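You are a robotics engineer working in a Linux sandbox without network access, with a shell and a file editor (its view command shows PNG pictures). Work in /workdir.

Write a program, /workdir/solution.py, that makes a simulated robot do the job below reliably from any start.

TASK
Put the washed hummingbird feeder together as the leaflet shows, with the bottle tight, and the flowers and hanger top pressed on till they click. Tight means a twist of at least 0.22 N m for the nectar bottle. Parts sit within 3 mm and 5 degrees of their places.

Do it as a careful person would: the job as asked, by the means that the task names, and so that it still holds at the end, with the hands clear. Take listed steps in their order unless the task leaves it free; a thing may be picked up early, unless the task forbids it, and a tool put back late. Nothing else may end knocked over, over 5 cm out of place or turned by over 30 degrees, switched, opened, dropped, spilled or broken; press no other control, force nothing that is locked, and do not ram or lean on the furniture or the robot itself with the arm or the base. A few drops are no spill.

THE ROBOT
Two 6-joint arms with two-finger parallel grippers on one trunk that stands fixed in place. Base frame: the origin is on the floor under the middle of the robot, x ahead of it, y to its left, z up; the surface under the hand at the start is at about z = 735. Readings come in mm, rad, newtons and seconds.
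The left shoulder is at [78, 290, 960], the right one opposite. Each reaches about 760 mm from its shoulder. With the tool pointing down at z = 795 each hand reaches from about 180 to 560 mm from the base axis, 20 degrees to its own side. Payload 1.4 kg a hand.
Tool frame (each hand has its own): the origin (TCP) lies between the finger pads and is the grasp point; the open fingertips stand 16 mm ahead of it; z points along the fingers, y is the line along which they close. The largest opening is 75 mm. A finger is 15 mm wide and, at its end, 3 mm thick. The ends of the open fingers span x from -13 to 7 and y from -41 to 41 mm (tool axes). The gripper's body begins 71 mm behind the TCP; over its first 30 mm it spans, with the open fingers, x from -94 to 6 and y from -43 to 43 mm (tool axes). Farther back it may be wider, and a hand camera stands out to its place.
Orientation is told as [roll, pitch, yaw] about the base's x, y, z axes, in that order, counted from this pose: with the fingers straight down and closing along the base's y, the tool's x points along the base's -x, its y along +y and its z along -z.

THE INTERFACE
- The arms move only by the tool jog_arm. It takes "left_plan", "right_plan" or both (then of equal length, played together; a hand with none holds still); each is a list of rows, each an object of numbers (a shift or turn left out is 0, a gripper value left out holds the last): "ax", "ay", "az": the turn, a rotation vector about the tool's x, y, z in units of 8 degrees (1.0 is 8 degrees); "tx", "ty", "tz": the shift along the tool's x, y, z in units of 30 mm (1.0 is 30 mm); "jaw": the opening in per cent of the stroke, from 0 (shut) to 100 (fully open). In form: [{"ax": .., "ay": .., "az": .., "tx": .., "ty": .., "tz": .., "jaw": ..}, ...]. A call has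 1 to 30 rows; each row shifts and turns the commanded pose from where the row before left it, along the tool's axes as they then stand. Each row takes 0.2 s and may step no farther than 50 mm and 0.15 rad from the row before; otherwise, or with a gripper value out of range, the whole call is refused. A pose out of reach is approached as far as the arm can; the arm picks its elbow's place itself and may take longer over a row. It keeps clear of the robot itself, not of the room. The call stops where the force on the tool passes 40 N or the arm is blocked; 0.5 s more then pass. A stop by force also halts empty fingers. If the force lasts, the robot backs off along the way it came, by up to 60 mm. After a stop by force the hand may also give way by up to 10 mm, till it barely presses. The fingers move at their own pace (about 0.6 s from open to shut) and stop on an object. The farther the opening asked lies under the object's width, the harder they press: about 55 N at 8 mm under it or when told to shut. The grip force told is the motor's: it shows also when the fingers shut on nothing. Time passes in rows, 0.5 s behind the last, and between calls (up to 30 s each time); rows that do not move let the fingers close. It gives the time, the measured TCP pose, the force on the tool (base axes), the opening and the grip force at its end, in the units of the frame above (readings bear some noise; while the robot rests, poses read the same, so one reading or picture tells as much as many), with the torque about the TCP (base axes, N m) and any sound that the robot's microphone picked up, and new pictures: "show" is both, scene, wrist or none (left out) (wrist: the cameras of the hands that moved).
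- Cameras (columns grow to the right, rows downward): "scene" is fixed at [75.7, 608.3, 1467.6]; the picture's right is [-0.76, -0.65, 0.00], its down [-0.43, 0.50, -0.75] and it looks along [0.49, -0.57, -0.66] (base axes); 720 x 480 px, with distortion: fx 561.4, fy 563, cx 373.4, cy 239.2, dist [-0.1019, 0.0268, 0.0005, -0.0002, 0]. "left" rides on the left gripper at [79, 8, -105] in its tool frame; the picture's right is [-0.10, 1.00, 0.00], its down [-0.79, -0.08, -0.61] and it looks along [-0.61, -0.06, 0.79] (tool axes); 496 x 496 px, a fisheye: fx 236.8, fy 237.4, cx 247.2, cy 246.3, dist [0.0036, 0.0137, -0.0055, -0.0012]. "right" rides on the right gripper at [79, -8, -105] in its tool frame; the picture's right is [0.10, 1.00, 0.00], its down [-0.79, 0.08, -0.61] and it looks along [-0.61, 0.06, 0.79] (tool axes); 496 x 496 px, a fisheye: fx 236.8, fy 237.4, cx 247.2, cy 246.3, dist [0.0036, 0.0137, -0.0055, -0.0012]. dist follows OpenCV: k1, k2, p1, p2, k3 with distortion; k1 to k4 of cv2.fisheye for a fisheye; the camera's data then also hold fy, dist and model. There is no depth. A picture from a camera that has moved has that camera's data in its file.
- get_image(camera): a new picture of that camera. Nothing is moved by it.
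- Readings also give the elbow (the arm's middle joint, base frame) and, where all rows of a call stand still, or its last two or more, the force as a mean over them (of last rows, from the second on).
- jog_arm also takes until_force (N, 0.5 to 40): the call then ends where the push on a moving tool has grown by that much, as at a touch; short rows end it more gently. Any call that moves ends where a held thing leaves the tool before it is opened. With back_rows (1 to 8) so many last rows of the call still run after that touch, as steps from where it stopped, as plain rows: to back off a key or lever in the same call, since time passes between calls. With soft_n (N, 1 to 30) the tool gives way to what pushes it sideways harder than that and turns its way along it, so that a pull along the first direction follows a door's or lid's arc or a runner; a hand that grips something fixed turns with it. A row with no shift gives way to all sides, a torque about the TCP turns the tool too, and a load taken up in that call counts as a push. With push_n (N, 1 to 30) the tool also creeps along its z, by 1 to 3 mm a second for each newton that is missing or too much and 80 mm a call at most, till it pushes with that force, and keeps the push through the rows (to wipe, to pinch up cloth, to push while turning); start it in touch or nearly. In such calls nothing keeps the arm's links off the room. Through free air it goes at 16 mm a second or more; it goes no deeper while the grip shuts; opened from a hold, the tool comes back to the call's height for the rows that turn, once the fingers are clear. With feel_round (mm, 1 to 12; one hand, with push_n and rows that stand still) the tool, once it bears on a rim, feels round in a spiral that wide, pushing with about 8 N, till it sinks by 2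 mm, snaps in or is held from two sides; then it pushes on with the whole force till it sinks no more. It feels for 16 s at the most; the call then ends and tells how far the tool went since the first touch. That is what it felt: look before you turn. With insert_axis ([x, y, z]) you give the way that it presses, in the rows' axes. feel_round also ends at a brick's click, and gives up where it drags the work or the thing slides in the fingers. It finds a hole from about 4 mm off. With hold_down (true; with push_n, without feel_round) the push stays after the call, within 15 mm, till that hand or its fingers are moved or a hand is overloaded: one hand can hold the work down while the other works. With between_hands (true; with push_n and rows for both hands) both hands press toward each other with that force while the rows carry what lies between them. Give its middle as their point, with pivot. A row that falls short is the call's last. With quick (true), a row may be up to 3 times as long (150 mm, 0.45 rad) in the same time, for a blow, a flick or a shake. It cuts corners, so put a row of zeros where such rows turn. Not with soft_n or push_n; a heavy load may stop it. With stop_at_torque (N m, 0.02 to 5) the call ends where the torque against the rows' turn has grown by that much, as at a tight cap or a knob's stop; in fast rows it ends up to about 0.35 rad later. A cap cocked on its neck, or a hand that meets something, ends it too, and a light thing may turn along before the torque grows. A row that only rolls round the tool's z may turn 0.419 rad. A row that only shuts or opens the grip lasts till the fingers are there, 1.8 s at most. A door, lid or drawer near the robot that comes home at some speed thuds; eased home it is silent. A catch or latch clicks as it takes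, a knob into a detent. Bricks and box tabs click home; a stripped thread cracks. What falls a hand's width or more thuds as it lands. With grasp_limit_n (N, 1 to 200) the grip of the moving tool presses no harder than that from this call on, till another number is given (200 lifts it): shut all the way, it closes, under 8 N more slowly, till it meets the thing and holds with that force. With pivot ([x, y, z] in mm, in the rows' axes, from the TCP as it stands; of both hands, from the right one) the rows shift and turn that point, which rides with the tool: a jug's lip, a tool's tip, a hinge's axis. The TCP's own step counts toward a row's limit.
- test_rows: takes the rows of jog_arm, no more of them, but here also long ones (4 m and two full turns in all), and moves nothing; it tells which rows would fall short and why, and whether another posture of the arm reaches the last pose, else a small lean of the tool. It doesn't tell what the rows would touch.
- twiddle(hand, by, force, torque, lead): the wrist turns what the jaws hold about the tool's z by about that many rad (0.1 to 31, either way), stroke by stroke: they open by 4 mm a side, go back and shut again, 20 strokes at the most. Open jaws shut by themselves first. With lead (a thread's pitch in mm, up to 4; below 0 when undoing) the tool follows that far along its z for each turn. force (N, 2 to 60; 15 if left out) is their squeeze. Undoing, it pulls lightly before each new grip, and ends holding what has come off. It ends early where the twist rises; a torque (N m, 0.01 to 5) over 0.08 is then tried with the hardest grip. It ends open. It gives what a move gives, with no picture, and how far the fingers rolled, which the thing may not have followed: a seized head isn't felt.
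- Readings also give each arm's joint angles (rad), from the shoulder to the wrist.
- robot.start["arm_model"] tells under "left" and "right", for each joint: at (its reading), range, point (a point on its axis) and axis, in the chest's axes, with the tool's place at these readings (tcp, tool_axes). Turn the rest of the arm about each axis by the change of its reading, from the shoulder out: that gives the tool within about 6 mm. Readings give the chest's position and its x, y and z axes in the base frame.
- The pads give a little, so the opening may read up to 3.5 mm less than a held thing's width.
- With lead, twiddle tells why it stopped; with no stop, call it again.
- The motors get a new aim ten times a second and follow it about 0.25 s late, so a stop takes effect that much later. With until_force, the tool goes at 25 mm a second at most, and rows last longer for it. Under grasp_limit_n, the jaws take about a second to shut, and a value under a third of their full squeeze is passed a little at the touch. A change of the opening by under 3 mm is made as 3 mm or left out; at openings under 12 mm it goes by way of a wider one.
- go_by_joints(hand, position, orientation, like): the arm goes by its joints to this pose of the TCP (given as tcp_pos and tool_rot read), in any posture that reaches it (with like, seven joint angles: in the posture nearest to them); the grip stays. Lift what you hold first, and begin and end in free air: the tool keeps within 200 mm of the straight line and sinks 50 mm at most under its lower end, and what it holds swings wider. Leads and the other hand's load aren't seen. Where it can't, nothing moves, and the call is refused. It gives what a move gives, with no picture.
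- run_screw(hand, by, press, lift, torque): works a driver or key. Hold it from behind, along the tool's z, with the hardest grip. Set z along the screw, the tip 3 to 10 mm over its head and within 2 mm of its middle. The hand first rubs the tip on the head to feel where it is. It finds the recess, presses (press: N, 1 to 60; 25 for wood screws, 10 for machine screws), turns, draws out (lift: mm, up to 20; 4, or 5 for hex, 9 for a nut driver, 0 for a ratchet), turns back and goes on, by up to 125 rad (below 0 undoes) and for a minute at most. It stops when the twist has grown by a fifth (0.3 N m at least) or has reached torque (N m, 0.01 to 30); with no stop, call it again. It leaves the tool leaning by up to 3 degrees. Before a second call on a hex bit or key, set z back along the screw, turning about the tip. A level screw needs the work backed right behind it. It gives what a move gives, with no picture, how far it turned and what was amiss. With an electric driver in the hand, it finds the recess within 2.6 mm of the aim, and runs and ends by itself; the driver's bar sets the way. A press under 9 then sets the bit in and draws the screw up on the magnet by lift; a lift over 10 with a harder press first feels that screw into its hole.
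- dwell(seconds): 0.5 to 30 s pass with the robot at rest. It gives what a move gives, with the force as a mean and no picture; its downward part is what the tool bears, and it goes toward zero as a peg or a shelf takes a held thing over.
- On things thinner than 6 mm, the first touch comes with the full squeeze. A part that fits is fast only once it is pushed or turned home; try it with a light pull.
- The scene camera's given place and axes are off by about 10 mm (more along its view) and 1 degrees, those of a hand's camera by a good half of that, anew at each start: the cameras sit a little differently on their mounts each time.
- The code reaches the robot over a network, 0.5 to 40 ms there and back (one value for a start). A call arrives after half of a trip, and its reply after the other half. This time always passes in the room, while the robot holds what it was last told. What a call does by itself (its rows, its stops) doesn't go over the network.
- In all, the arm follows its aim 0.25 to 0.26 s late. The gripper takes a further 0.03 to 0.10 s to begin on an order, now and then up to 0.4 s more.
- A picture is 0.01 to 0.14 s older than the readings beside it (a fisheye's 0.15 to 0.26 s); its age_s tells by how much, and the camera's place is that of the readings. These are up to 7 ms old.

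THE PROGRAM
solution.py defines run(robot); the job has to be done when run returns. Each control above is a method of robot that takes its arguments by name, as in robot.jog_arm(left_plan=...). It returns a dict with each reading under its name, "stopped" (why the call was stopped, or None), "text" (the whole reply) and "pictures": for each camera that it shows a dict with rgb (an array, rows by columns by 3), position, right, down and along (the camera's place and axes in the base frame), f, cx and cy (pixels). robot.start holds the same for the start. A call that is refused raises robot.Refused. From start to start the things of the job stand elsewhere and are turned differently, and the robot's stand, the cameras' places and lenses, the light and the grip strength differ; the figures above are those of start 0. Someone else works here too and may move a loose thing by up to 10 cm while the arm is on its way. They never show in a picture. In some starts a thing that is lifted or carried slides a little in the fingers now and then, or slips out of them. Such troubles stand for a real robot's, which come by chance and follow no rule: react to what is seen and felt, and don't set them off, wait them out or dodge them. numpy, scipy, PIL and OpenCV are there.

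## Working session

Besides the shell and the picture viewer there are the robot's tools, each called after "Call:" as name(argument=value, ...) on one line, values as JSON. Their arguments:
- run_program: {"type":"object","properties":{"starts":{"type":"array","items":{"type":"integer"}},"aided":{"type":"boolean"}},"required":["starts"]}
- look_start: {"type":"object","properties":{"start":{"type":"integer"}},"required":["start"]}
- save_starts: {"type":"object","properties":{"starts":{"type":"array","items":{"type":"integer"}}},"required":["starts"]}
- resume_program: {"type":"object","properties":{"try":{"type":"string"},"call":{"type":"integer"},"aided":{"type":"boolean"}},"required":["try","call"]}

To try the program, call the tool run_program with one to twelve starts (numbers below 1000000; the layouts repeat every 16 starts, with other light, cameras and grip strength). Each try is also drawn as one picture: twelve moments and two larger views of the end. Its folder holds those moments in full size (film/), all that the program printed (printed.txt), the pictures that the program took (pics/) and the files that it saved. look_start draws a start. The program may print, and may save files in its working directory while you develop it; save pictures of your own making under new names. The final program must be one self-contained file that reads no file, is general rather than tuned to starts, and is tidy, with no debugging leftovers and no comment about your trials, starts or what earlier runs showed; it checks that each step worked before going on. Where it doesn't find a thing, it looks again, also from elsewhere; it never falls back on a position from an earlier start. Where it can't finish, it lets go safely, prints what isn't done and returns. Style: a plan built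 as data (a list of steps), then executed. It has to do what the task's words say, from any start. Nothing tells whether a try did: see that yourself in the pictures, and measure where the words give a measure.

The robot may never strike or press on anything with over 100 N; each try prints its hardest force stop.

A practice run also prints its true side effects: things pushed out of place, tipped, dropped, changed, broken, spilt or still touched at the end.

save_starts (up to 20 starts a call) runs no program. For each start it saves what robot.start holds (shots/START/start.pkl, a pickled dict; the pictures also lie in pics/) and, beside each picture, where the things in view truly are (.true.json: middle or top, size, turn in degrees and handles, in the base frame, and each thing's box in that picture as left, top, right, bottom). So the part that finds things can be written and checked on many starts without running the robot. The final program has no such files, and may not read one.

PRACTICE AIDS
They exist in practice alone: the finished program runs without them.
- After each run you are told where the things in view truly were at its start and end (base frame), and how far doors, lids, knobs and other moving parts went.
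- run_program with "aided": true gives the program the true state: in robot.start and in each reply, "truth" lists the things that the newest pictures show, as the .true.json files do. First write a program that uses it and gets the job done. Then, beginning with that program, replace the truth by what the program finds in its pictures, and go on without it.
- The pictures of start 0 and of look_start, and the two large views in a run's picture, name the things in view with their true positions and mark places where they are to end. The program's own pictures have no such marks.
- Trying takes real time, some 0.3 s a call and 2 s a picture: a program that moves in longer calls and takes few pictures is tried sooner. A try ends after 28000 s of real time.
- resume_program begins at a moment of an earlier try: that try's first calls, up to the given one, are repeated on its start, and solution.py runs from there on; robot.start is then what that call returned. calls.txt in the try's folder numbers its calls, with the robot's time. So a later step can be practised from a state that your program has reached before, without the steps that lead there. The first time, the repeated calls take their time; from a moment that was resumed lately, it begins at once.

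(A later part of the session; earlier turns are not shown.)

```bash
cd /workdir && ls -la . dev dev/src tmp | head -120 && wc -l dev/src/*.py dev/*.py
```

```text
.:
total 40
drwxr-xr-x  8 agent agent 4096 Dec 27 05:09 .
drwxr-xr-x 22 root  root  4096 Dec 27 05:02 ..
drwxr-xr-x  4 agent agent 4096 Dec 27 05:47 dev
drwxr-xr-x  2 agent agent 4096 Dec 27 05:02 pics
drwxr-xr-x 16 agent agent 4096 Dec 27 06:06 runs
drwxr-xr-x 18 agent agent 4096 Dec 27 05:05 shots
-rw-r--r--  1 agent agent  605 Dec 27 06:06 solution.py
drwxr-xr-x  3 agent agent 4096 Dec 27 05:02 start0
drwxr-xr-x  2 agent agent 4096 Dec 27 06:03 tmp

dev:
total 44
drwxr-xr-x 4 agent agent 4096 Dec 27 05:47 .
drwxr-xr-x 8 agent agent 4096 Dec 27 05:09 ..
drwxr-xr-x 2 agent agent 4096 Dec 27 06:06 __pycache__
-rw-r--r-- 1 agent agent 4429 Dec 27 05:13 base.py
-rw-r--r-- 1 agent agent 2367 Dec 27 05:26 dbg.py
-rw-r--r-- 1 agent agent 1989 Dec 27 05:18 dimfit.py
-rw-r--r-- 1 agent agent 7730 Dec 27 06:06 lab.py
-rw-r--r-- 1 agent agent 1003 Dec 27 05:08 mont.py
drwxr-xr-x 3 agent agent 4096 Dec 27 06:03 src

dev/src:
total 56
drwxr-xr-x 3 agent agent 4096 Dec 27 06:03 .
drwxr-xr-x 4 agent agent 4096 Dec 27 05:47 ..
drwxr-xr-x 2 agent agent 4096 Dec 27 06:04 __pycache__
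-rw-r--r-- 1 agent agent 6743 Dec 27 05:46 a_geom.py
-rw-r--r-- 1 agent agent 2730 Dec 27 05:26 b_parts.py
-rw-r--r-- 1 agent agent 9812 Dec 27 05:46 c_vision.py
-rw-r--r-- 1 agent agent 7685 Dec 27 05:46 d_arm.py
-rw-r--r-- 1 agent agent 2920 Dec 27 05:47 e_world.py
-rw-r--r-- 1 agent agent 5940 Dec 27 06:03 f_plan.py

tmp:
total 19888
drwxr-xr-x 2 agent agent    4096 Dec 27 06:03 .
drwxr-xr-x 8 agent agent    4096 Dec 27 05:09 ..
-rw-r--r-- 1 agent agent    1194 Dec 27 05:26 cal1.py
-rw-r--r-- 1 agent agent    2137 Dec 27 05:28 cal2.py
-rw-r--r-- 1 agent agent    2245 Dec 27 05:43 cal3.py
-rw-r--r-- 1 agent agent    1888 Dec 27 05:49 cal4.py
-rw-r--r-- 1 agent agent   27456 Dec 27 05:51 cal5.pkl
-rw-r--r-- 1 agent agent    1760 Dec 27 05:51 cal5.py
-rw-r--r-- 1 agent agent    1433 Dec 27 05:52 cal6.py
-rw-r--r-- 1 agent agent  115581 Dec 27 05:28 cal_006_start14.pkl
-rw-r--r-- 1 agent agent  115491 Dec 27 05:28 cal_006_start9.pkl
-rw-r--r-- 1 agent agent     296 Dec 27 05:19 dims_feeder cover.pkl
-rw-r--r-- 1 agent agent     272 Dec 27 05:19 dims_feeding flower.pkl
-rw-r--r-- 1 agent agent     291 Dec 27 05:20 dims_hanger top.pkl
-rw-r--r-- 1 agent agent     320 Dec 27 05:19 dims_nectar bottle.pkl
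-rw-r--r-- 1 agent agent     374 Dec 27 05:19 dims_nectar dish.pkl
-rw-r--r-- 1 agent agent     318 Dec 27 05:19 dims_perch.pkl
-rw-r--r-- 1 agent agent    3431 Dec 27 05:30 fing.py
-rw-r--r-- 1 agent agent     871 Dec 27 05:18 fit1.py
-rw-r--r-- 1 agent agent    1243 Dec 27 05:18 fit2.py
-rw-r--r-- 1 agent agent  804493 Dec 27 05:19 fit_bottle.png
-rw-r--r-- 1 agent agent  967696 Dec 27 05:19 fit_cover.png
-rw-r--r-- 1 agent agent 1277052 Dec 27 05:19 fit_dish.png
-rw-r--r-- 1 agent agent  737699 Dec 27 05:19 fit_flower.png
-rw-r--r-- 1 agent agent  868167 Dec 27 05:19 fit_perch.png
-rw-r--r-- 1 agent agent  813025 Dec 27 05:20 fit_top.png
-rw-r--r-- 1 agent agent    1530 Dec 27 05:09 kin.py
-rw-r--r-- 1 agent agent     527 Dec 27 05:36 lay.py
-rw-r--r-- 1 agent agent 1388337 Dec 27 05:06 leaf.png
-rw-r--r-- 1 agent agent     362 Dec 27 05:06 leaf.py
-rw-r--r-- 1 agent agent 2255773 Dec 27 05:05 m0.png
-rw-r--r-- 1 agent agent 2329901 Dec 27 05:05 m1.png
-rw-r--r-- 1 agent agent 2284757 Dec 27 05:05 m2.png
-rw-r--r-- 1 agent agent 2371849 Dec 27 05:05 m3.png
-rw-r--r-- 1 agent agent    1316 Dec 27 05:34 mat.py
-rw-r--r-- 1 agent agent     760 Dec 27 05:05 mont.py
-rw-r--r-- 1 agent agent     451 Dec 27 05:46 t1.py
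-rw-r--r-- 1 agent agent     944 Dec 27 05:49 t2.py
-rw-r--r-- 1 agent agent    1288 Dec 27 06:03 t3.py
-rw-r--r-- 1 agent agent 1986655 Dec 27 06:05 v.png
-rw-r--r-- 1 agent agent 1884867 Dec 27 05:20 v2.png
  188 dev/src/a_geom.py
   54 dev/src/b_parts.py
  186 dev/src/c_vision.py
  178 dev/src/d_arm.py
   71 dev/src/e_world.py
  123 dev/src/f_plan.py
   85 dev/base.py
   40 dev/dbg.py
   32 dev/dimfit.py
  121 dev/lab.py
   17 dev/mont.py
 1095 total
```

```bash
cd /workdir && cat dev/src/a_geom.py dev/src/b_parts.py
```

```text
import itertools
from collections import namedtuple
from functools import lru_cache

import cv2
import numpy as np
from scipy.optimize import least_squares
from scipy.spatial import ConvexHull
from scipy.spatial.transform import Rotation

# ---------------------------------------------------------------------------
# Frames (4 x 4 matrices, millimetres)
# ---------------------------------------------------------------------------

rad = np.radians
norm = np.linalg.norm
X, Y, Z = np.eye(3)


def frame(R=np.eye(3), p=(0, 0, 0)):
    T = np.zeros(np.broadcast_shapes(np.shape(R)[:-2], np.shape(p)[:-1]) + (4, 4))
    T[..., :3, :3], T[..., :3, 3], T[..., 3, 3] = R, p, 1
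    return T


def shift(*p):
    return frame(p=p[0] if len(p) == 1 else p)


def rot(v):
    return Rotation.from_rotvec(np.array(v, float)).as_matrix()


def turn(v):
    return frame(rot(v))


def rotvec(R):
    return Rotation.from_matrix(R[..., :3, :3]).as_rotvec()


def inv(T):
    back = np.swapaxes(T[..., :3, :3], -1, -2)
    return frame(back, -(back @ T[..., :3, 3:])[..., 0])


def apply(T, p):
    """Points moved by one frame, or by each of several."""
    return np.asarray(p, float) @ np.swapaxes(T[..., :3, :3], -1, -2) + (T[:3, 3] if T.ndim == 2 else T[:, None, :3, 3])


def unit(v):
    return v / np.maximum(norm(v, axis=-1, keepdims=True), 1e-12)


def angle(a, b):
    return np.degrees(np.arccos(np.clip(unit(a) @ unit(b), -1, 1)))


def swing(a, b):
    """The shortest rotation that takes direction a to direction b."""
    axis = np.cross(a, b)
    if norm(axis) < 1e-9:
        axis = np.cross(a, [0.6, 0.48, 0.64])
    return rot(unit(axis) * rad(angle(a, b)))


def nudge(T, d):
    """T shifted by d[:3] and turned about its own origin by d[3:]."""
    return frame(rot(d[3:]) @ T[:3, :3], T[:3, 3] + d[:3])


def gap(A, B):
    """The nudge that takes A to B."""
    return np.concatenate([B[..., :3, 3] - A[..., :3, 3], rotvec(B @ inv(A))], -1)


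def spread(mm, deg, R=None):
    """Covariance of a nudge, from its deviations along and about the axes R."""
    s = np.r_[np.broadcast_to(mm, 3), rad(np.broadcast_to(deg, 3))]
    B = np.kron(np.eye(2), np.eye(3) if R is None else R[:3, :3])
    return B @ np.diag(s ** 2) @ B.T


# ---------------------------------------------------------------------------
# Shapes: unions of convex solids, with the edges that show in a picture
# ---------------------------------------------------------------------------

WHITE, GREEN, YELLOW, RED, BLACK, CLEAR = range(6)


def ring(r, z, n=24, phase=0.0, at=(0, 0)):
    a = phase + np.arange(n) * 2 * np.pi / n
    return np.c_[at[0] + r * np.cos(a), at[1] + r * np.sin(a), np.full(n, z)]


def lathe(profile, n=24, phase=0.0, at=(0, 0)):
    return np.vstack([ring(r, z, n, phase, at) for r, z in profile])


def box(xs, ys, zs):
    return np.array(list(itertools.product(xs, ys, zs)), float)


def around(n, corners):
    return [apply(turn(Z * 2 * np.pi * k / n), corners) for k in range(n)]


class Solid:
    """A convex body: the hull of its corners."""

    def __init__(self, corners):
        self.corners = corners
        self.hull = ConvexHull(corners)
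        _, first = np.unique(self.hull.equations.round(4) + 0.0, axis=0, return_index=True)
        self.planes = self.hull.equations[first]
        self.middle = (corners.min(0) + corners.max(0)) / 2
        self.radius = norm(corners - self.middle, axis=1).max()

    def distance(self, p):
        """How far points lie outside (a lower bound); negative inside."""
        return (p @ self.planes[:, :3].T + self.planes[:, 3]).max(-1)

    def crossed(self, eye, p, grow):
        """Whether the sight lines from eye to the points pass through the body."""
        at_eye = self.planes[:, :3] @ eye + self.planes[:, 3] - grow
        rate = (p - eye) @ self.planes[:, :3].T
        t = -at_eye / np.where(abs(rate) < 1e-9, 1e-9, rate)
        entry = np.where(rate < 0, t, 0).max(1)
        return entry < np.minimum(np.where(rate >= 0, t, 1).min(1), 1)

    def edges(self):
        """(end, end, normal, normal) for each edge between two faces."""
        hull = self.hull
        for f, (corners, others) in enumerate(zip(hull.simplices, hull.neighbors)):
            for k, g in enumerate(others):
                n1, n2 = hull.equations[f, :3], hull.equations[g, :3]
                if f < g and n1 @ n2 < 0.9998:
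                    yield *self.corners[np.delete(corners, k)], n1, n2


EDGE = np.dtype([("p", float, 3), ("along", float, 3), ("n1", float, 3), ("n2", float, 3),
                 ("colour", int), ("sharp", bool), ("hole", bool)])


class Shape:
    """Solids as (corners, colour); holes as (outline, normal of the face that they open on)."""

    def __init__(self, solids, holes=(), step=2.0, seam=0.01):
        self.solids = [Solid(corners) for corners, _ in solids]
        self.colours = [colour for _, colour in solids]
        rows = []
        for solid, colour in zip(self.solids, self.colours):
            for a, b, n1, n2 in solid.edges():
                rows += [(p, unit(b - a), n1, n2, colour, n1 @ n2 < 0.6 and colour != BLACK, False) for p in self.dots(a, b, step)]
        edges = np.array(rows, EDGE)
        free = np.ones(len(edges), bool)
        for solid in self.solids:
            for n in (edges["n1"], edges["n2"]):
                free &= solid.distance(edges["p"] + 0.2 * n) > seam
        rows = []
        for outline, n in holes:
            for a, b in zip(outline, np.roll(outline, 1, 0)):
                outward = unit((a + b) / 2 - outline.mean(0))
                rows += [(p, unit(b - a), n, -outward, WHITE, True, True) for p in self.dots(a, b, step)]
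        self.edges = np.concatenate([edges[free], np.array(rows, EDGE)])
        self.corners = np.vstack([s.corners for s in self.solids])
        self.middle = (self.corners.min(0) + self.corners.max(0)) / 2
        self.radius = norm(self.corners - self.middle, axis=1).max()

    @staticmethod
    def dots(a, b, step):
        n = max(1, int(norm(b - a) / step))
        return [a + (b - a) * (k + 0.5) / n for k in range(n)]

    def hides(self, eye, p, grow=-0.15):
        """Which points the shape hides from the eye (all in the shape's frame)."""
        hidden = np.zeros(len(p), bool)
        rays = unit(p - eye)
        for solid, colour in zip(self.solids, self.colours):
            to = solid.middle - eye
            near = np.flatnonzero(~hidden & (to @ to - (rays @ to) ** 2 < (solid.radius + grow + 1) ** 2))
            if len(near) and colour != CLEAR:
                hidden[near] = solid.crossed(eye, p[near], grow)
        return hidden

    def distance(self, p):
        return np.min([s.distance(p) for s in self.solids], axis=0)
from a_geom import *  # dev

# The parts. Each has its origin at the middle of its underside, with z up as it is assembled.

HEX = 1 / np.cos(np.pi / 6)
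PEG_RADIUS, PEG_TOP, TAB_TOP, DISH_RIM, POST_TOP = 80.0, 19.0, 3.0, 25.0, 52.5
PIN_RADIUS, PIN_TOP, COVER_TOP, COLLAR_TOP = 47.1, 18.0, 10.0, 22.0
BOTTLE_SHOULDER, BOTTLE_TOP = 122.0, 134.0


def make_dish():
    inner, outer = 61.6, 65.1
    wall = np.array([[r, s * r * np.tan(np.pi / 6), z] for r in (inner, outer) for s in (-1, 1) for z in (0, DISH_RIM)])
    solids = [lathe([(inner * HEX, 0), (inner * HEX, 3)], 6, np.pi / 6),
              lathe([(10.9, 3), (10.9, POST_TOP - 1), (9.9, POST_TOP)])]
    solids += around(6, wall) + around(6, box((outer, 90), (-7.9, 7.9), (0, TAB_TOP)))
    solids += around(6, box((PEG_RADIUS - 2.8, PEG_RADIUS + 2.8), (-2.8, 2.8), (TAB_TOP, PEG_TOP)))
    return Shape([(s, WHITE) for s in solids], step=2.5)


def make_cover():
    solids = [lathe([(69 * HEX, 0), (69 * HEX, COVER_TOP - 1.1), (67.8 * HEX, COVER_TOP)], 6, np.pi / 6),
              lathe([(19.1, COVER_TOP), (19.1, COLLAR_TOP)], 32)]
    solids += around(6, lathe([(4, COVER_TOP), (4, PIN_TOP - 0.8), (3.2, PIN_TOP)], 16, at=(PIN_RADIUS, 0)))
    return Shape([(s, RED) for s in solids], [(ring(11.6, COLLAR_TOP), Z)], step=2.5)


def make_perch():
    bar = apply(shift(29.8, 0, 2.9) @ turn(X * np.pi / 2), lathe([(2.4, -19), (3.2, -18.2), (3.2, 18.2), (2.4, 19)], 16))
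    solids = [box((-7.9, 7.9), (-7.9, 7.9), (0, 15)), box((7.9, 29.8), (-2.7, 2.7), (0.2, 4.7)), bar]
    holes = [(ring(3.5 * 2 ** 0.5, z, 4, np.pi / 4), n) for z, n in ((15, Z), (0, -Z))]
    return Shape([(s, GREEN) for s in solids], holes, step=1.2)


def make_flower():
    solids = [lathe([(8.9, 0), (8.9, 11.8)])] + around(5, lathe([(8.3, 11.8), (8.3, 16.3)], 36, at=(6.25, 0)))
    return Shape([(s, YELLOW) for s in solids], [(ring(4.25, 0), -Z), (ring(4.4, 16.3), Z)], step=1.2)


def make_bottle():
    solids = [(lathe([(21, 0), (21, 15)], 32), RED),
              (lathe([(4.7, BOTTLE_SHOULDER), (4.7, BOTTLE_TOP - 1), (3.7, BOTTLE_TOP)], 16), RED),
              (lathe([(16, 15), (27, 36.5), (27, 112), (20.3, BOTTLE_SHOULDER)], 32), CLEAR)]
    return Shape(solids, [(ring(11.5, 0), -Z)])


def make_hanger():
    hoop = [apply(shift(0, 0, 29.6) @ turn(Y * k * np.pi / 6) @ shift(9.6, 0, 0), ring(2.2, 0, 12)) for k in range(13)]
    solids = [lathe([(27, 0), (27, 7.3), (17.6, 13.4), (5, 19)], 40)] + [np.vstack(pair) for pair in zip(hoop, hoop[1:])]
    return Shape([(s, RED) for s in solids], step=1.5, seam=0.12)


SHAPES = {"dish": make_dish(), "cover": make_cover(), "perch": make_perch(),
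          "flower": make_flower(), "bottle": make_bottle(), "hanger": make_hanger()}
```

```bash
cd /workdir && cat dev/src/c_vision.py dev/src/d_arm.py
```

```text
from a_geom import *  # dev
# ---------------------------------------------------------------------------
# Pictures, and fitting a shape's edges to them
# ---------------------------------------------------------------------------

# Rows: brightness, and mixes of r, g, b that stand out on green, yellow and red plastic.
CHANNELS = np.array([[0.3, 0.5, 0.2], [-1, 1, 0], [-0.5, 1, -0.5], [1, -1, 0]], np.float32)

Fit = namedtuple("Fit", "pose cov score count")


def camera_pose(picture):
    axes = np.array([picture["right"], picture["down"], picture["along"]]).T
    return frame(rot(rotvec(axes)), picture["position"])


class View:
    """A picture and the pose of its camera (x right, y down, z ahead)."""

    def __init__(self, picture, pose):
        self.rgb = np.asarray(picture["rgb"])
        self.pose = pose
        self.focal = np.array([picture["f"], picture.get("fy", picture["f"])])
        self.centre = np.array([picture["cx"], picture["cy"]])
        self.dist = np.array(picture["dist"], float)
        self.fisheye = picture["model"] == "fisheye"
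        self.screens = []  # (shape, pose, margin) of what stands in the way
        smooth = cv2.GaussianBlur(self.rgb.astype(np.float32), (0, 0), 0.6) @ CHANNELS.T
        self.slopes = [cv2.Scharr(smooth, cv2.CV_32F, *d) / 32 for d in ((1, 0), (0, 1))]
        self.light = cv2.GaussianBlur(smooth[..., 0], (0, 0), 3) + 40

    def project(self, p):
        q = apply(inv(self.pose), p)
        r = np.maximum(norm(q[..., :2], axis=-1, keepdims=True), 1e-9)
        k = self.dist
        if self.fisheye:
            a = np.minimum(np.arctan2(r, q[..., 2:]), 1.5)
            bent = a * np.polyval([k[3], k[2], k[1], k[0], 1], a * a)
        else:
            a = np.minimum(r / np.maximum(q[..., 2:], 1e-6), 1.5)
            bent = a * np.polyval([k[4], k[1], k[0], 1], a * a)
        return q[..., :2] / r * bent * self.focal + self.centre

    def rays(self, uv):
        uv = np.asarray(uv, float).reshape(-1, 1, 2)
        K = np.array([[self.focal[0], 0, self.centre[0]], [0, self.focal[1], self.centre[1]], [0, 0, 1]])
        flat = (cv2.fisheye.undistortPoints if self.fisheye else cv2.undistortPoints)(uv, K, self.dist)
        return unit(np.c_[flat[:, 0], np.ones(len(uv))]) @ self.pose[:3, :3].T

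    def on_level(self, uv, z):
        """Where the sight lines through pixels meet the height z."""
        rays, eye = self.rays(uv), self.pose[:3, 3]
        return eye + rays * (z - eye[2]) / np.minimum(rays[:, 2:], -1e-3)

    def inside(self, uv):
        height, width = self.rgb.shape[:2]
        ok = (uv > 3).all(-1) & (uv[..., 0] < width - 4) & (uv[..., 1] < height - 4)
        return ok & (norm(uv - self.centre, axis=-1) < 258) if self.fisheye else ok

    def sees(self, p):
        ok = self.inside(self.project(p))
        for shape, pose, margin in self.screens:
            back = inv(pose)
            ok[ok] = ~shape.hides(apply(back, self.pose[:3, 3]), apply(back, p[ok]), margin)
        return ok

    def sample(self, image, uv):
        uv = uv.astype(np.float32)
        return cv2.remap(image, uv[..., 0], uv[..., 1], cv2.INTER_LINEAR, borderMode=cv2.BORDER_REPLICATE)


class Outline:
    """The edge points of a shape that a view shows, and how they move with the shape."""

    def __init__(self, view, shape, pose, most=400):
        eye = apply(inv(pose), view.pose[:3, 3])
        e = shape.edges
        sight = unit(eye - e["p"])
        c1, c2 = (sight * e["n1"]).sum(1), (sight * e["n2"]).sum(1)
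        rim = (c1 > 0) != (c2 > 0)
        crease = e["sharp"] & (np.minimum(c1, c2) > 0.12)
        index = np.flatnonzero(np.where(e["hole"], c1 > 0.2, rim | crease))
        index = index[view.sees(apply(pose, e["p"][index]))]
        index = index[~shape.hides(eye, e["p"][index])]
        if len(index) > most:
            index = index[np.linspace(0, len(index) - 1, most).astype(int)]
        e, c1, c2, rim = e[index], c1[index], c2[index], rim[index]
        self.view, self.index, self.edges, self.rim = view, index, e, rim & ~e["hole"]
        # "face" is the visible (else the upper) face; the picture normal points off it.
        up1, up2 = e["n1"] @ pose[2, :3], e["n2"] @ pose[2, :3]
        first = (e["hole"] | np.where(rim, c1 > 0, up1 > up2))[:, None]
        face, other = np.where(first, e["n1"], e["n2"]), np.where(first, e["n2"], e["n1"])
        off = unit(other - face * (other * face).sum(1, keepdims=True))
        outward = np.where(self.rim[:, None], face + other, off) @ pose[:3, :3].T
        self.lit = e["hole"] | (e["sharp"] & (e["colour"] == WHITE) & (face @ pose[2, :3] > 0.8))
        p = apply(pose, e["p"])
        self.uv = view.project(p)
        slope = np.stack([view.project(p + 0.01 * d) - self.uv for d in np.eye(3)], -1) / 0.01
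        self.along = unit(np.einsum("nij,nj->ni", slope, e["along"] @ pose[:3, :3].T))
        self.normal = self.along[:, ::-1] * [1, -1]
        self.normal *= np.where(np.einsum("ni,nij,nj->n", self.normal, slope, outward) < 0, -1, 1)[:, None]
        pull = np.einsum("ni,nij->nj", self.normal, slope)
        self.J = np.c_[pull, np.cross(p - pose[:3, 3], pull)]

    def evidence(self, offsets):
        """How much the picture looks like each edge, at offsets along its normal."""
        view, colour = self.view, self.edges["colour"]
        uv = self.uv[:, None] + offsets[None, :, None] * self.normal[:, None]
        gx, gy = (sum(view.sample(g, uv + d * self.along[:, None]) for d in (-1, 0, 1)) / 3 for g in view.slopes)
        across = gx * self.normal[:, :1, None] + gy * self.normal[:, 1:, None]
        lengthwise = gx * self.along[:, :1, None] + gy * self.along[:, 1:, None]
        light = view.sample(view.light, uv)
        bright = across[..., 0]
        bright = np.where(self.lit[:, None], -bright, abs(bright))
        bright = np.where((colour == BLACK)[:, None] & self.rim[:, None], across[..., 0], bright)
        bright = np.maximum(bright - 0.5 * abs(lengthwise[..., 0]), 0)
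        rows, tinted = np.arange(len(colour)), np.isin(colour, (GREEN, YELLOW, RED))
        channel = np.where(tinted, colour, 0)
        tint = -across[rows, :, channel] - 0.5 * abs(lengthwise[rows, :, channel])
        mixed = np.maximum(tint + 0.4 * bright, 0)
        strength = np.where((tinted & self.rim)[:, None], mixed, np.where(tinted[:, None], 0.7, 1) * bright)
        return strength / light


def find_peaks(strength, offsets):
    """Sub-pixel places and weights of the local maxima along each profile."""
    a, b, c = strength[:, :-2], strength[:, 1:-1], strength[:, 2:]
    peak = (b > a) & (b >= c)
    place = offsets[1:-1] + (offsets[1] - offsets[0]) * 0.5 * (a - c) / np.minimum(a - 2 * b + c, -1e-9) * peak
    return place, peak * b ** 2 / (b ** 2 + 0.02 ** 2) * (b / (b + 0.05) + 0.6) / 1.4


def fit_shape(views, shape, pose, cov, start=None, search=True):
    """The pose near (pose, cov) at which the shape's edges best match the views."""
    prior, weight = pose, np.linalg.inv(cov)
    pose = prior if start is None else start
    rng = np.random.default_rng(0)
    stages = ([2.5, 0.9] if search else []) + [None, None, None]
    for blur, stage in zip((2.0, 1.2, 1.5, 0.8, 0.6)[-len(stages):], stages):
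        outlines = [o for o in (Outline(v, shape, pose) for v in views) if len(o.uv)]
        if sum(len(o.uv) for o in outlines) < 12:
            return Fit(prior, cov, 0.0, 0)
        J = np.vstack([o.J for o in outlines])
        sigma = np.sqrt(np.einsum("ni,ij,nj->n", J, cov, J))
        reach = np.ceil(np.clip(stage * np.percentile(sigma, 80), 4, 32)) if stage else 4
        offsets = np.arange(-reach, reach + 0.1, 0.5)
        place, mass = find_peaks(np.vstack([o.evidence(offsets) for o in outlines]), offsets)
        away = gap(prior, pose)
        if stage:
            step = vote(J, mass, offsets[1:-1], cov * (stage / 2.5) ** 2, weight, away, blur, rng)
        else:
            step = np.zeros(6)
            for _ in range(4):
                miss = place - (J @ step)[:, None]
                like = mass * np.exp(-0.5 * (miss / blur) ** 2)
                best = like.argmax(1)[:, None]
                w, target = (np.take_along_axis(a, best, 1)[:, 0] for a in (like, place))
                info = (J.T * w) @ J / EDGE_NOISE ** 2 + weight
                step = np.linalg.solve(info, (J.T * w) @ target / EDGE_NOISE ** 2 - weight @ away)
        pose = nudge(pose, step)
    return Fit(pose, np.linalg.inv(info), float(w.mean()), len(w))


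EDGE_NOISE = 0.7  # px; neighbouring edge points err together


def vote(J, mass, offsets, cov, weight, away, blur, rng, tries=1500):
    """Random search for the nudge that lays most edge points on picture edges."""
    keep = np.linspace(0, len(J) - 1, min(len(J), 200)).astype(int)
    J, mass = J[keep].astype(np.float32), mass[keep]
    middle, rows = np.zeros(6), np.arange(len(J))
    for width in (2.0 * blur, 1.5 * blur, 1.2 * blur, blur, 0.8 * blur):
        field = np.zeros(mass.shape, np.float32)
        for k in range(-int(5 * width), int(5 * width) + 1):
            lo, hi = max(k, 0), mass.shape[1] + min(k, 0)
            if hi > lo:
                field[:, lo:hi] = np.maximum(field[:, lo:hi], mass[:, lo - k:hi - k] * np.exp(-0.125 * (k / width) ** 2))
        field[:, [0, -1]] = 0
        steps = np.vstack([middle, rng.multivariate_normal(middle, cov, tries, method="eigh")])
        cells = np.clip(np.rint((steps.astype(np.float32) @ J.T - offsets[0]) * 2), 0, len(offsets) - 1).astype(int)
        total = steps + away
        score = field[rows, cells].mean(1) - 0.004 * ((total @ weight) * total).sum(1)
        best = steps[np.argsort(-score)[:30]]
        middle = best[0]
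        cov = (best - middle).T @ (best - middle) / len(best) * 0.7 + cov * 0.03
    return middle
from c_vision import *  # dev
# ---------------------------------------------------------------------------
# The arms
# ---------------------------------------------------------------------------

AXES = (2, 1, 1, 1, 0, 2)
LINKS = np.array([[20.4, 0, 0], [0, 0, 264], [-59.9, 0, 245], [0.4, 0, 74.5], [0, 0, 0], [44, 0, 165.7]])
MASSES = np.array([0, 1.47, 0.98, 0.47, 0.4, 0.7])
FOREARM, STRAIGHT = norm(LINKS[2]), np.arctan2(59.9, 245)
LOWEST = np.array([-2.5, -1.53, STRAIGHT + 0.1, -1.53, -1.53, -2.05])
HIGHEST = np.array([2.5, 2.05, 3.05, 1.53, 1.53, 2.05])
DOWN = np.diag([-1.0, 1, -1])
WIDEST = 75.0

# What parts the true arm from its readings: joint offsets, the joints' give per N m, a shift of the shoulder.
USUAL_FLAWS = np.r_[np.zeros(6), rad([0, 0.06, 0.01, 0.4, 0.5, 2.0]), np.zeros(3)]
FLAW_SPREAD = np.r_[rad([2, 1.5, 1.5, 4, 4, 4]), rad([0.01, 0.02, 0.03, 0.15, 0.5, 0.5]), 15, 15, 15]


def about(axis, a):
    """Rotations about a coordinate axis by an array of angles."""
    i, j = (axis + 1) % 3, (axis + 2) % 3
    R = np.zeros(np.shape(a) + (3, 3))
    R[..., axis, axis] = 1
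    R[..., i, i] = R[..., j, j] = np.cos(a)
    R[..., j, i], R[..., i, j] = np.sin(a), -np.sin(a)
    return R


def forward(q):
    """The tool's pose from the shoulder, and the torque of the arm's weight on each joint."""
    R, p, points, axes = np.eye(3), np.zeros(q.shape[:-1] + (3,)), [], []
    for k, axis in enumerate(AXES):
        R = R @ about(axis, q[..., k])
        points.append(p)
        axes.append(R[..., axis])
        p = p + R @ LINKS[k]
    middles = [(a + b) / 2 for a, b in zip(points, points[1:])] + [p + R @ [-30, 0, -90]]
    levers = [sum(MASSES[m] * (middles[m] - points[k]) for m in range(k, 6)) for k in range(6)]
    return frame(R, p), np.stack([(np.cross(r, -0.00981 * Z) * a).sum(-1) for r, a in zip(levers, axes)], -1)


def inverse(T):
    """Joint angles for tool poses; the elbow comes out straight where they are out of reach."""
    wrist = T[..., :3, 3] - T[..., :3, :3] @ LINKS[5]
    yaw = np.arctan2(wrist[..., 1], wrist[..., 0])
    M = about(2, -yaw) @ T[..., :3, :3]
    pitch = np.arctan2(M[..., 0, 2], M[..., 2, 2]) % (2 * np.pi)
    w = (about(2, -yaw) @ wrist[..., None])[..., 0] - about(1, pitch) @ LINKS[3] - LINKS[0]
    upper = LINKS[1, 2]
    bend = np.arccos(np.clip(((w * w).sum(-1) - upper ** 2 - FOREARM ** 2) / (2 * upper * FOREARM), -1, 1))
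    lift = np.arctan2(w[..., 0], w[..., 2]) - np.arctan2(FOREARM * np.sin(bend), upper + FOREARM * np.cos(bend))
    return np.stack([yaw, lift, bend + STRAIGHT, pitch - lift - bend - STRAIGHT,
                     -np.arcsin(np.clip(M[..., 1, 2], -1, 1)), np.arctan2(M[..., 1, 0], M[..., 1, 1])], -1)


def leeway(q):
    """How far joint angles stay from their nearest limit (rad)."""
    return np.minimum(q - LOWEST, HIGHEST - q).min(-1)


def upright(azimuth, lean, roll=0.0):
    """A tool orientation: fingers leaning from straight down toward an azimuth, rolled about themselves."""
    return about(2, azimuth) @ about(1, -lean) @ DOWN @ about(2, roll)


# The hand in the tool's frame. Finger sections: z, back face x, thickness.
FINGER = [(16, -4.3, 2.5), (6, -16.1, 4.3), (-5, -25.5, 5.7), (-20, -37.6, 10.3), (-36, -50.5, 17), (-52, -67.3, 23.2)]
TIP = 16.0


@lru_cache(None)
def make_hand(width):
    cuts = [box((back, 6 + 0.02 * (TIP - z)), (width / 2 + 0.04 * (TIP - z), width / 2 + thick), (z,)) for z, back, thick in FINGER]
    solids = [np.vstack(pair) * [1, s, 1] for pair in zip(cuts, cuts[1:]) for s in (1, -1)]
    half = max(43, width / 2 + 24)
    hand = Shape([(s, BLACK) for s in solids + [box((-94, 7), (-half, half), (-100, -62))]], step=1.0, seam=0.15)
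    hand.edges = hand.edges[hand.edges["p"][:, 2] > -45]
    return hand


class Arm:
    """One arm: its readings, where its hand truly is, and its moves. Poses are the true tool's."""

    def __init__(self, robot, name):
        self.robot, self.name = robot, name
        self.side = 1 if name == "left" else -1
        self.root = np.add(robot.start["chest position"], (60, 300 * self.side, 0))
        self.flaws = USUAL_FLAWS
        self.held = None
        self.read(robot.start)
        self.mount = inv(shift(self.root) @ self.reading) @ camera_pose(robot.start["pictures"][name])

    def read(self, reply):
        R = Rotation.from_euler("xyz", reply[self.name + "_tool_rot"]).as_matrix() @ DOWN
        self.reading = frame(R, reply[self.name + "_tcp_pos"] - self.root)
        self.q = inverse(self.reading)
        self.width = reply[self.name + "_width"]
        self.force = np.array(reply[self.name + "_ft_force"])
        self.reply = reply
        return reply

    def tool(self, q, flaws=None):
        flaws = self.flaws if flaws is None else flaws
        return shift(self.root + flaws[12:]) @ forward(q + flaws[:6] + flaws[6:12] * forward(q)[1])[0]

    def joints(self, T):
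        """The readings at which the tool truly has these poses; past a limit where it cannot."""
        true = inverse(shift(-self.root - self.flaws[12:]) @ T)
        q = true - self.flaws[:6] - self.flaws[6:12] * forward(true)[1]
        q[..., 2] = np.where(true[..., 2] < LOWEST[2], STRAIGHT, q[..., 2])
        return q

    @property
    def pose(self):
        return self.tool(self.q)

    def jog(self, rows, **options):
        reply = self.read(self.robot.jog_arm(**{self.name + "_plan": rows}, **options))
        trace(self, rows, options, reply)  # dev
        return reply

    def follow(self, path, **options):
        """Moves through joint angles, counted from where the arm is read to be."""
        poses = [self.reading, *forward(np.asarray(path))[0]]
        rows = [row(inv(a) @ b) for a, b in zip(poses, poses[1:])]
        for first in range(0, len(rows), 30):
            reply = self.jog(rows[first:first + 30], **options)
            if reply["stopped"]:
                break
        return reply

    def glide(self, goal, pace=15.0, **options):
        """Moves in a straight line, pace millimetres a row."""
        return self.follow(self.joints(line(self.pose, goal, pace)), **options)

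    def settle(self, goal, within=0.8, tries=8):
        """Corrects for the joints' friction until the tool rests at the goal."""
        for _ in range(tries):
            miss = gap(self.pose, goal)
            if norm(miss * [1, 1, 0.7, 30, 30, 30]) < within:
                return True
            if self.glide(nudge(self.pose, 0.8 * miss))["stopped"]:
                break
        return False

    def jaws(self, width, **options):
        return self.jog([{"jaw": float(np.clip(100 * width / WIDEST, 0, 100))}, {}, {}], **options)

    def look(self):
        picture = self.jog([{}, {}], show="wrist")["pictures"][self.name]
        view = View(picture, self.pose @ self.mount)
        view.screens.append((make_hand(round(self.width)), self.pose, 1.0))
        return view


def row(step):
    turned, shifted = np.degrees(rotvec(step)) / 8, step[:3, 3] / 30
    return dict(zip(("ax", "ay", "az", "tx", "ty", "tz"), map(float, (*turned, *shifted))))


def line(start, goal, pace):
    whole = gap(start, goal)
    n = int(max(norm(whole[:3]) / pace, norm(whole[3:]) / (0.006 * pace))) + 1
    return np.array([nudge(start, whole * k / n) for k in range(1, n + 1)])


def sweep(a, b):
    """Joint angles from a to b, in steps that one row can take."""
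    for n in itertools.count(1):
        path = np.linspace(a, b, n + 1)
        T = forward(path)[0]
        steps = inv(T[:-1]) @ T[1:]
        if norm(steps[:, :3, 3], axis=1).max() < 35 and norm(rotvec(steps), axis=1).max() < 0.13:
            return path[1:]


def trace(*args): pass  # dev
```

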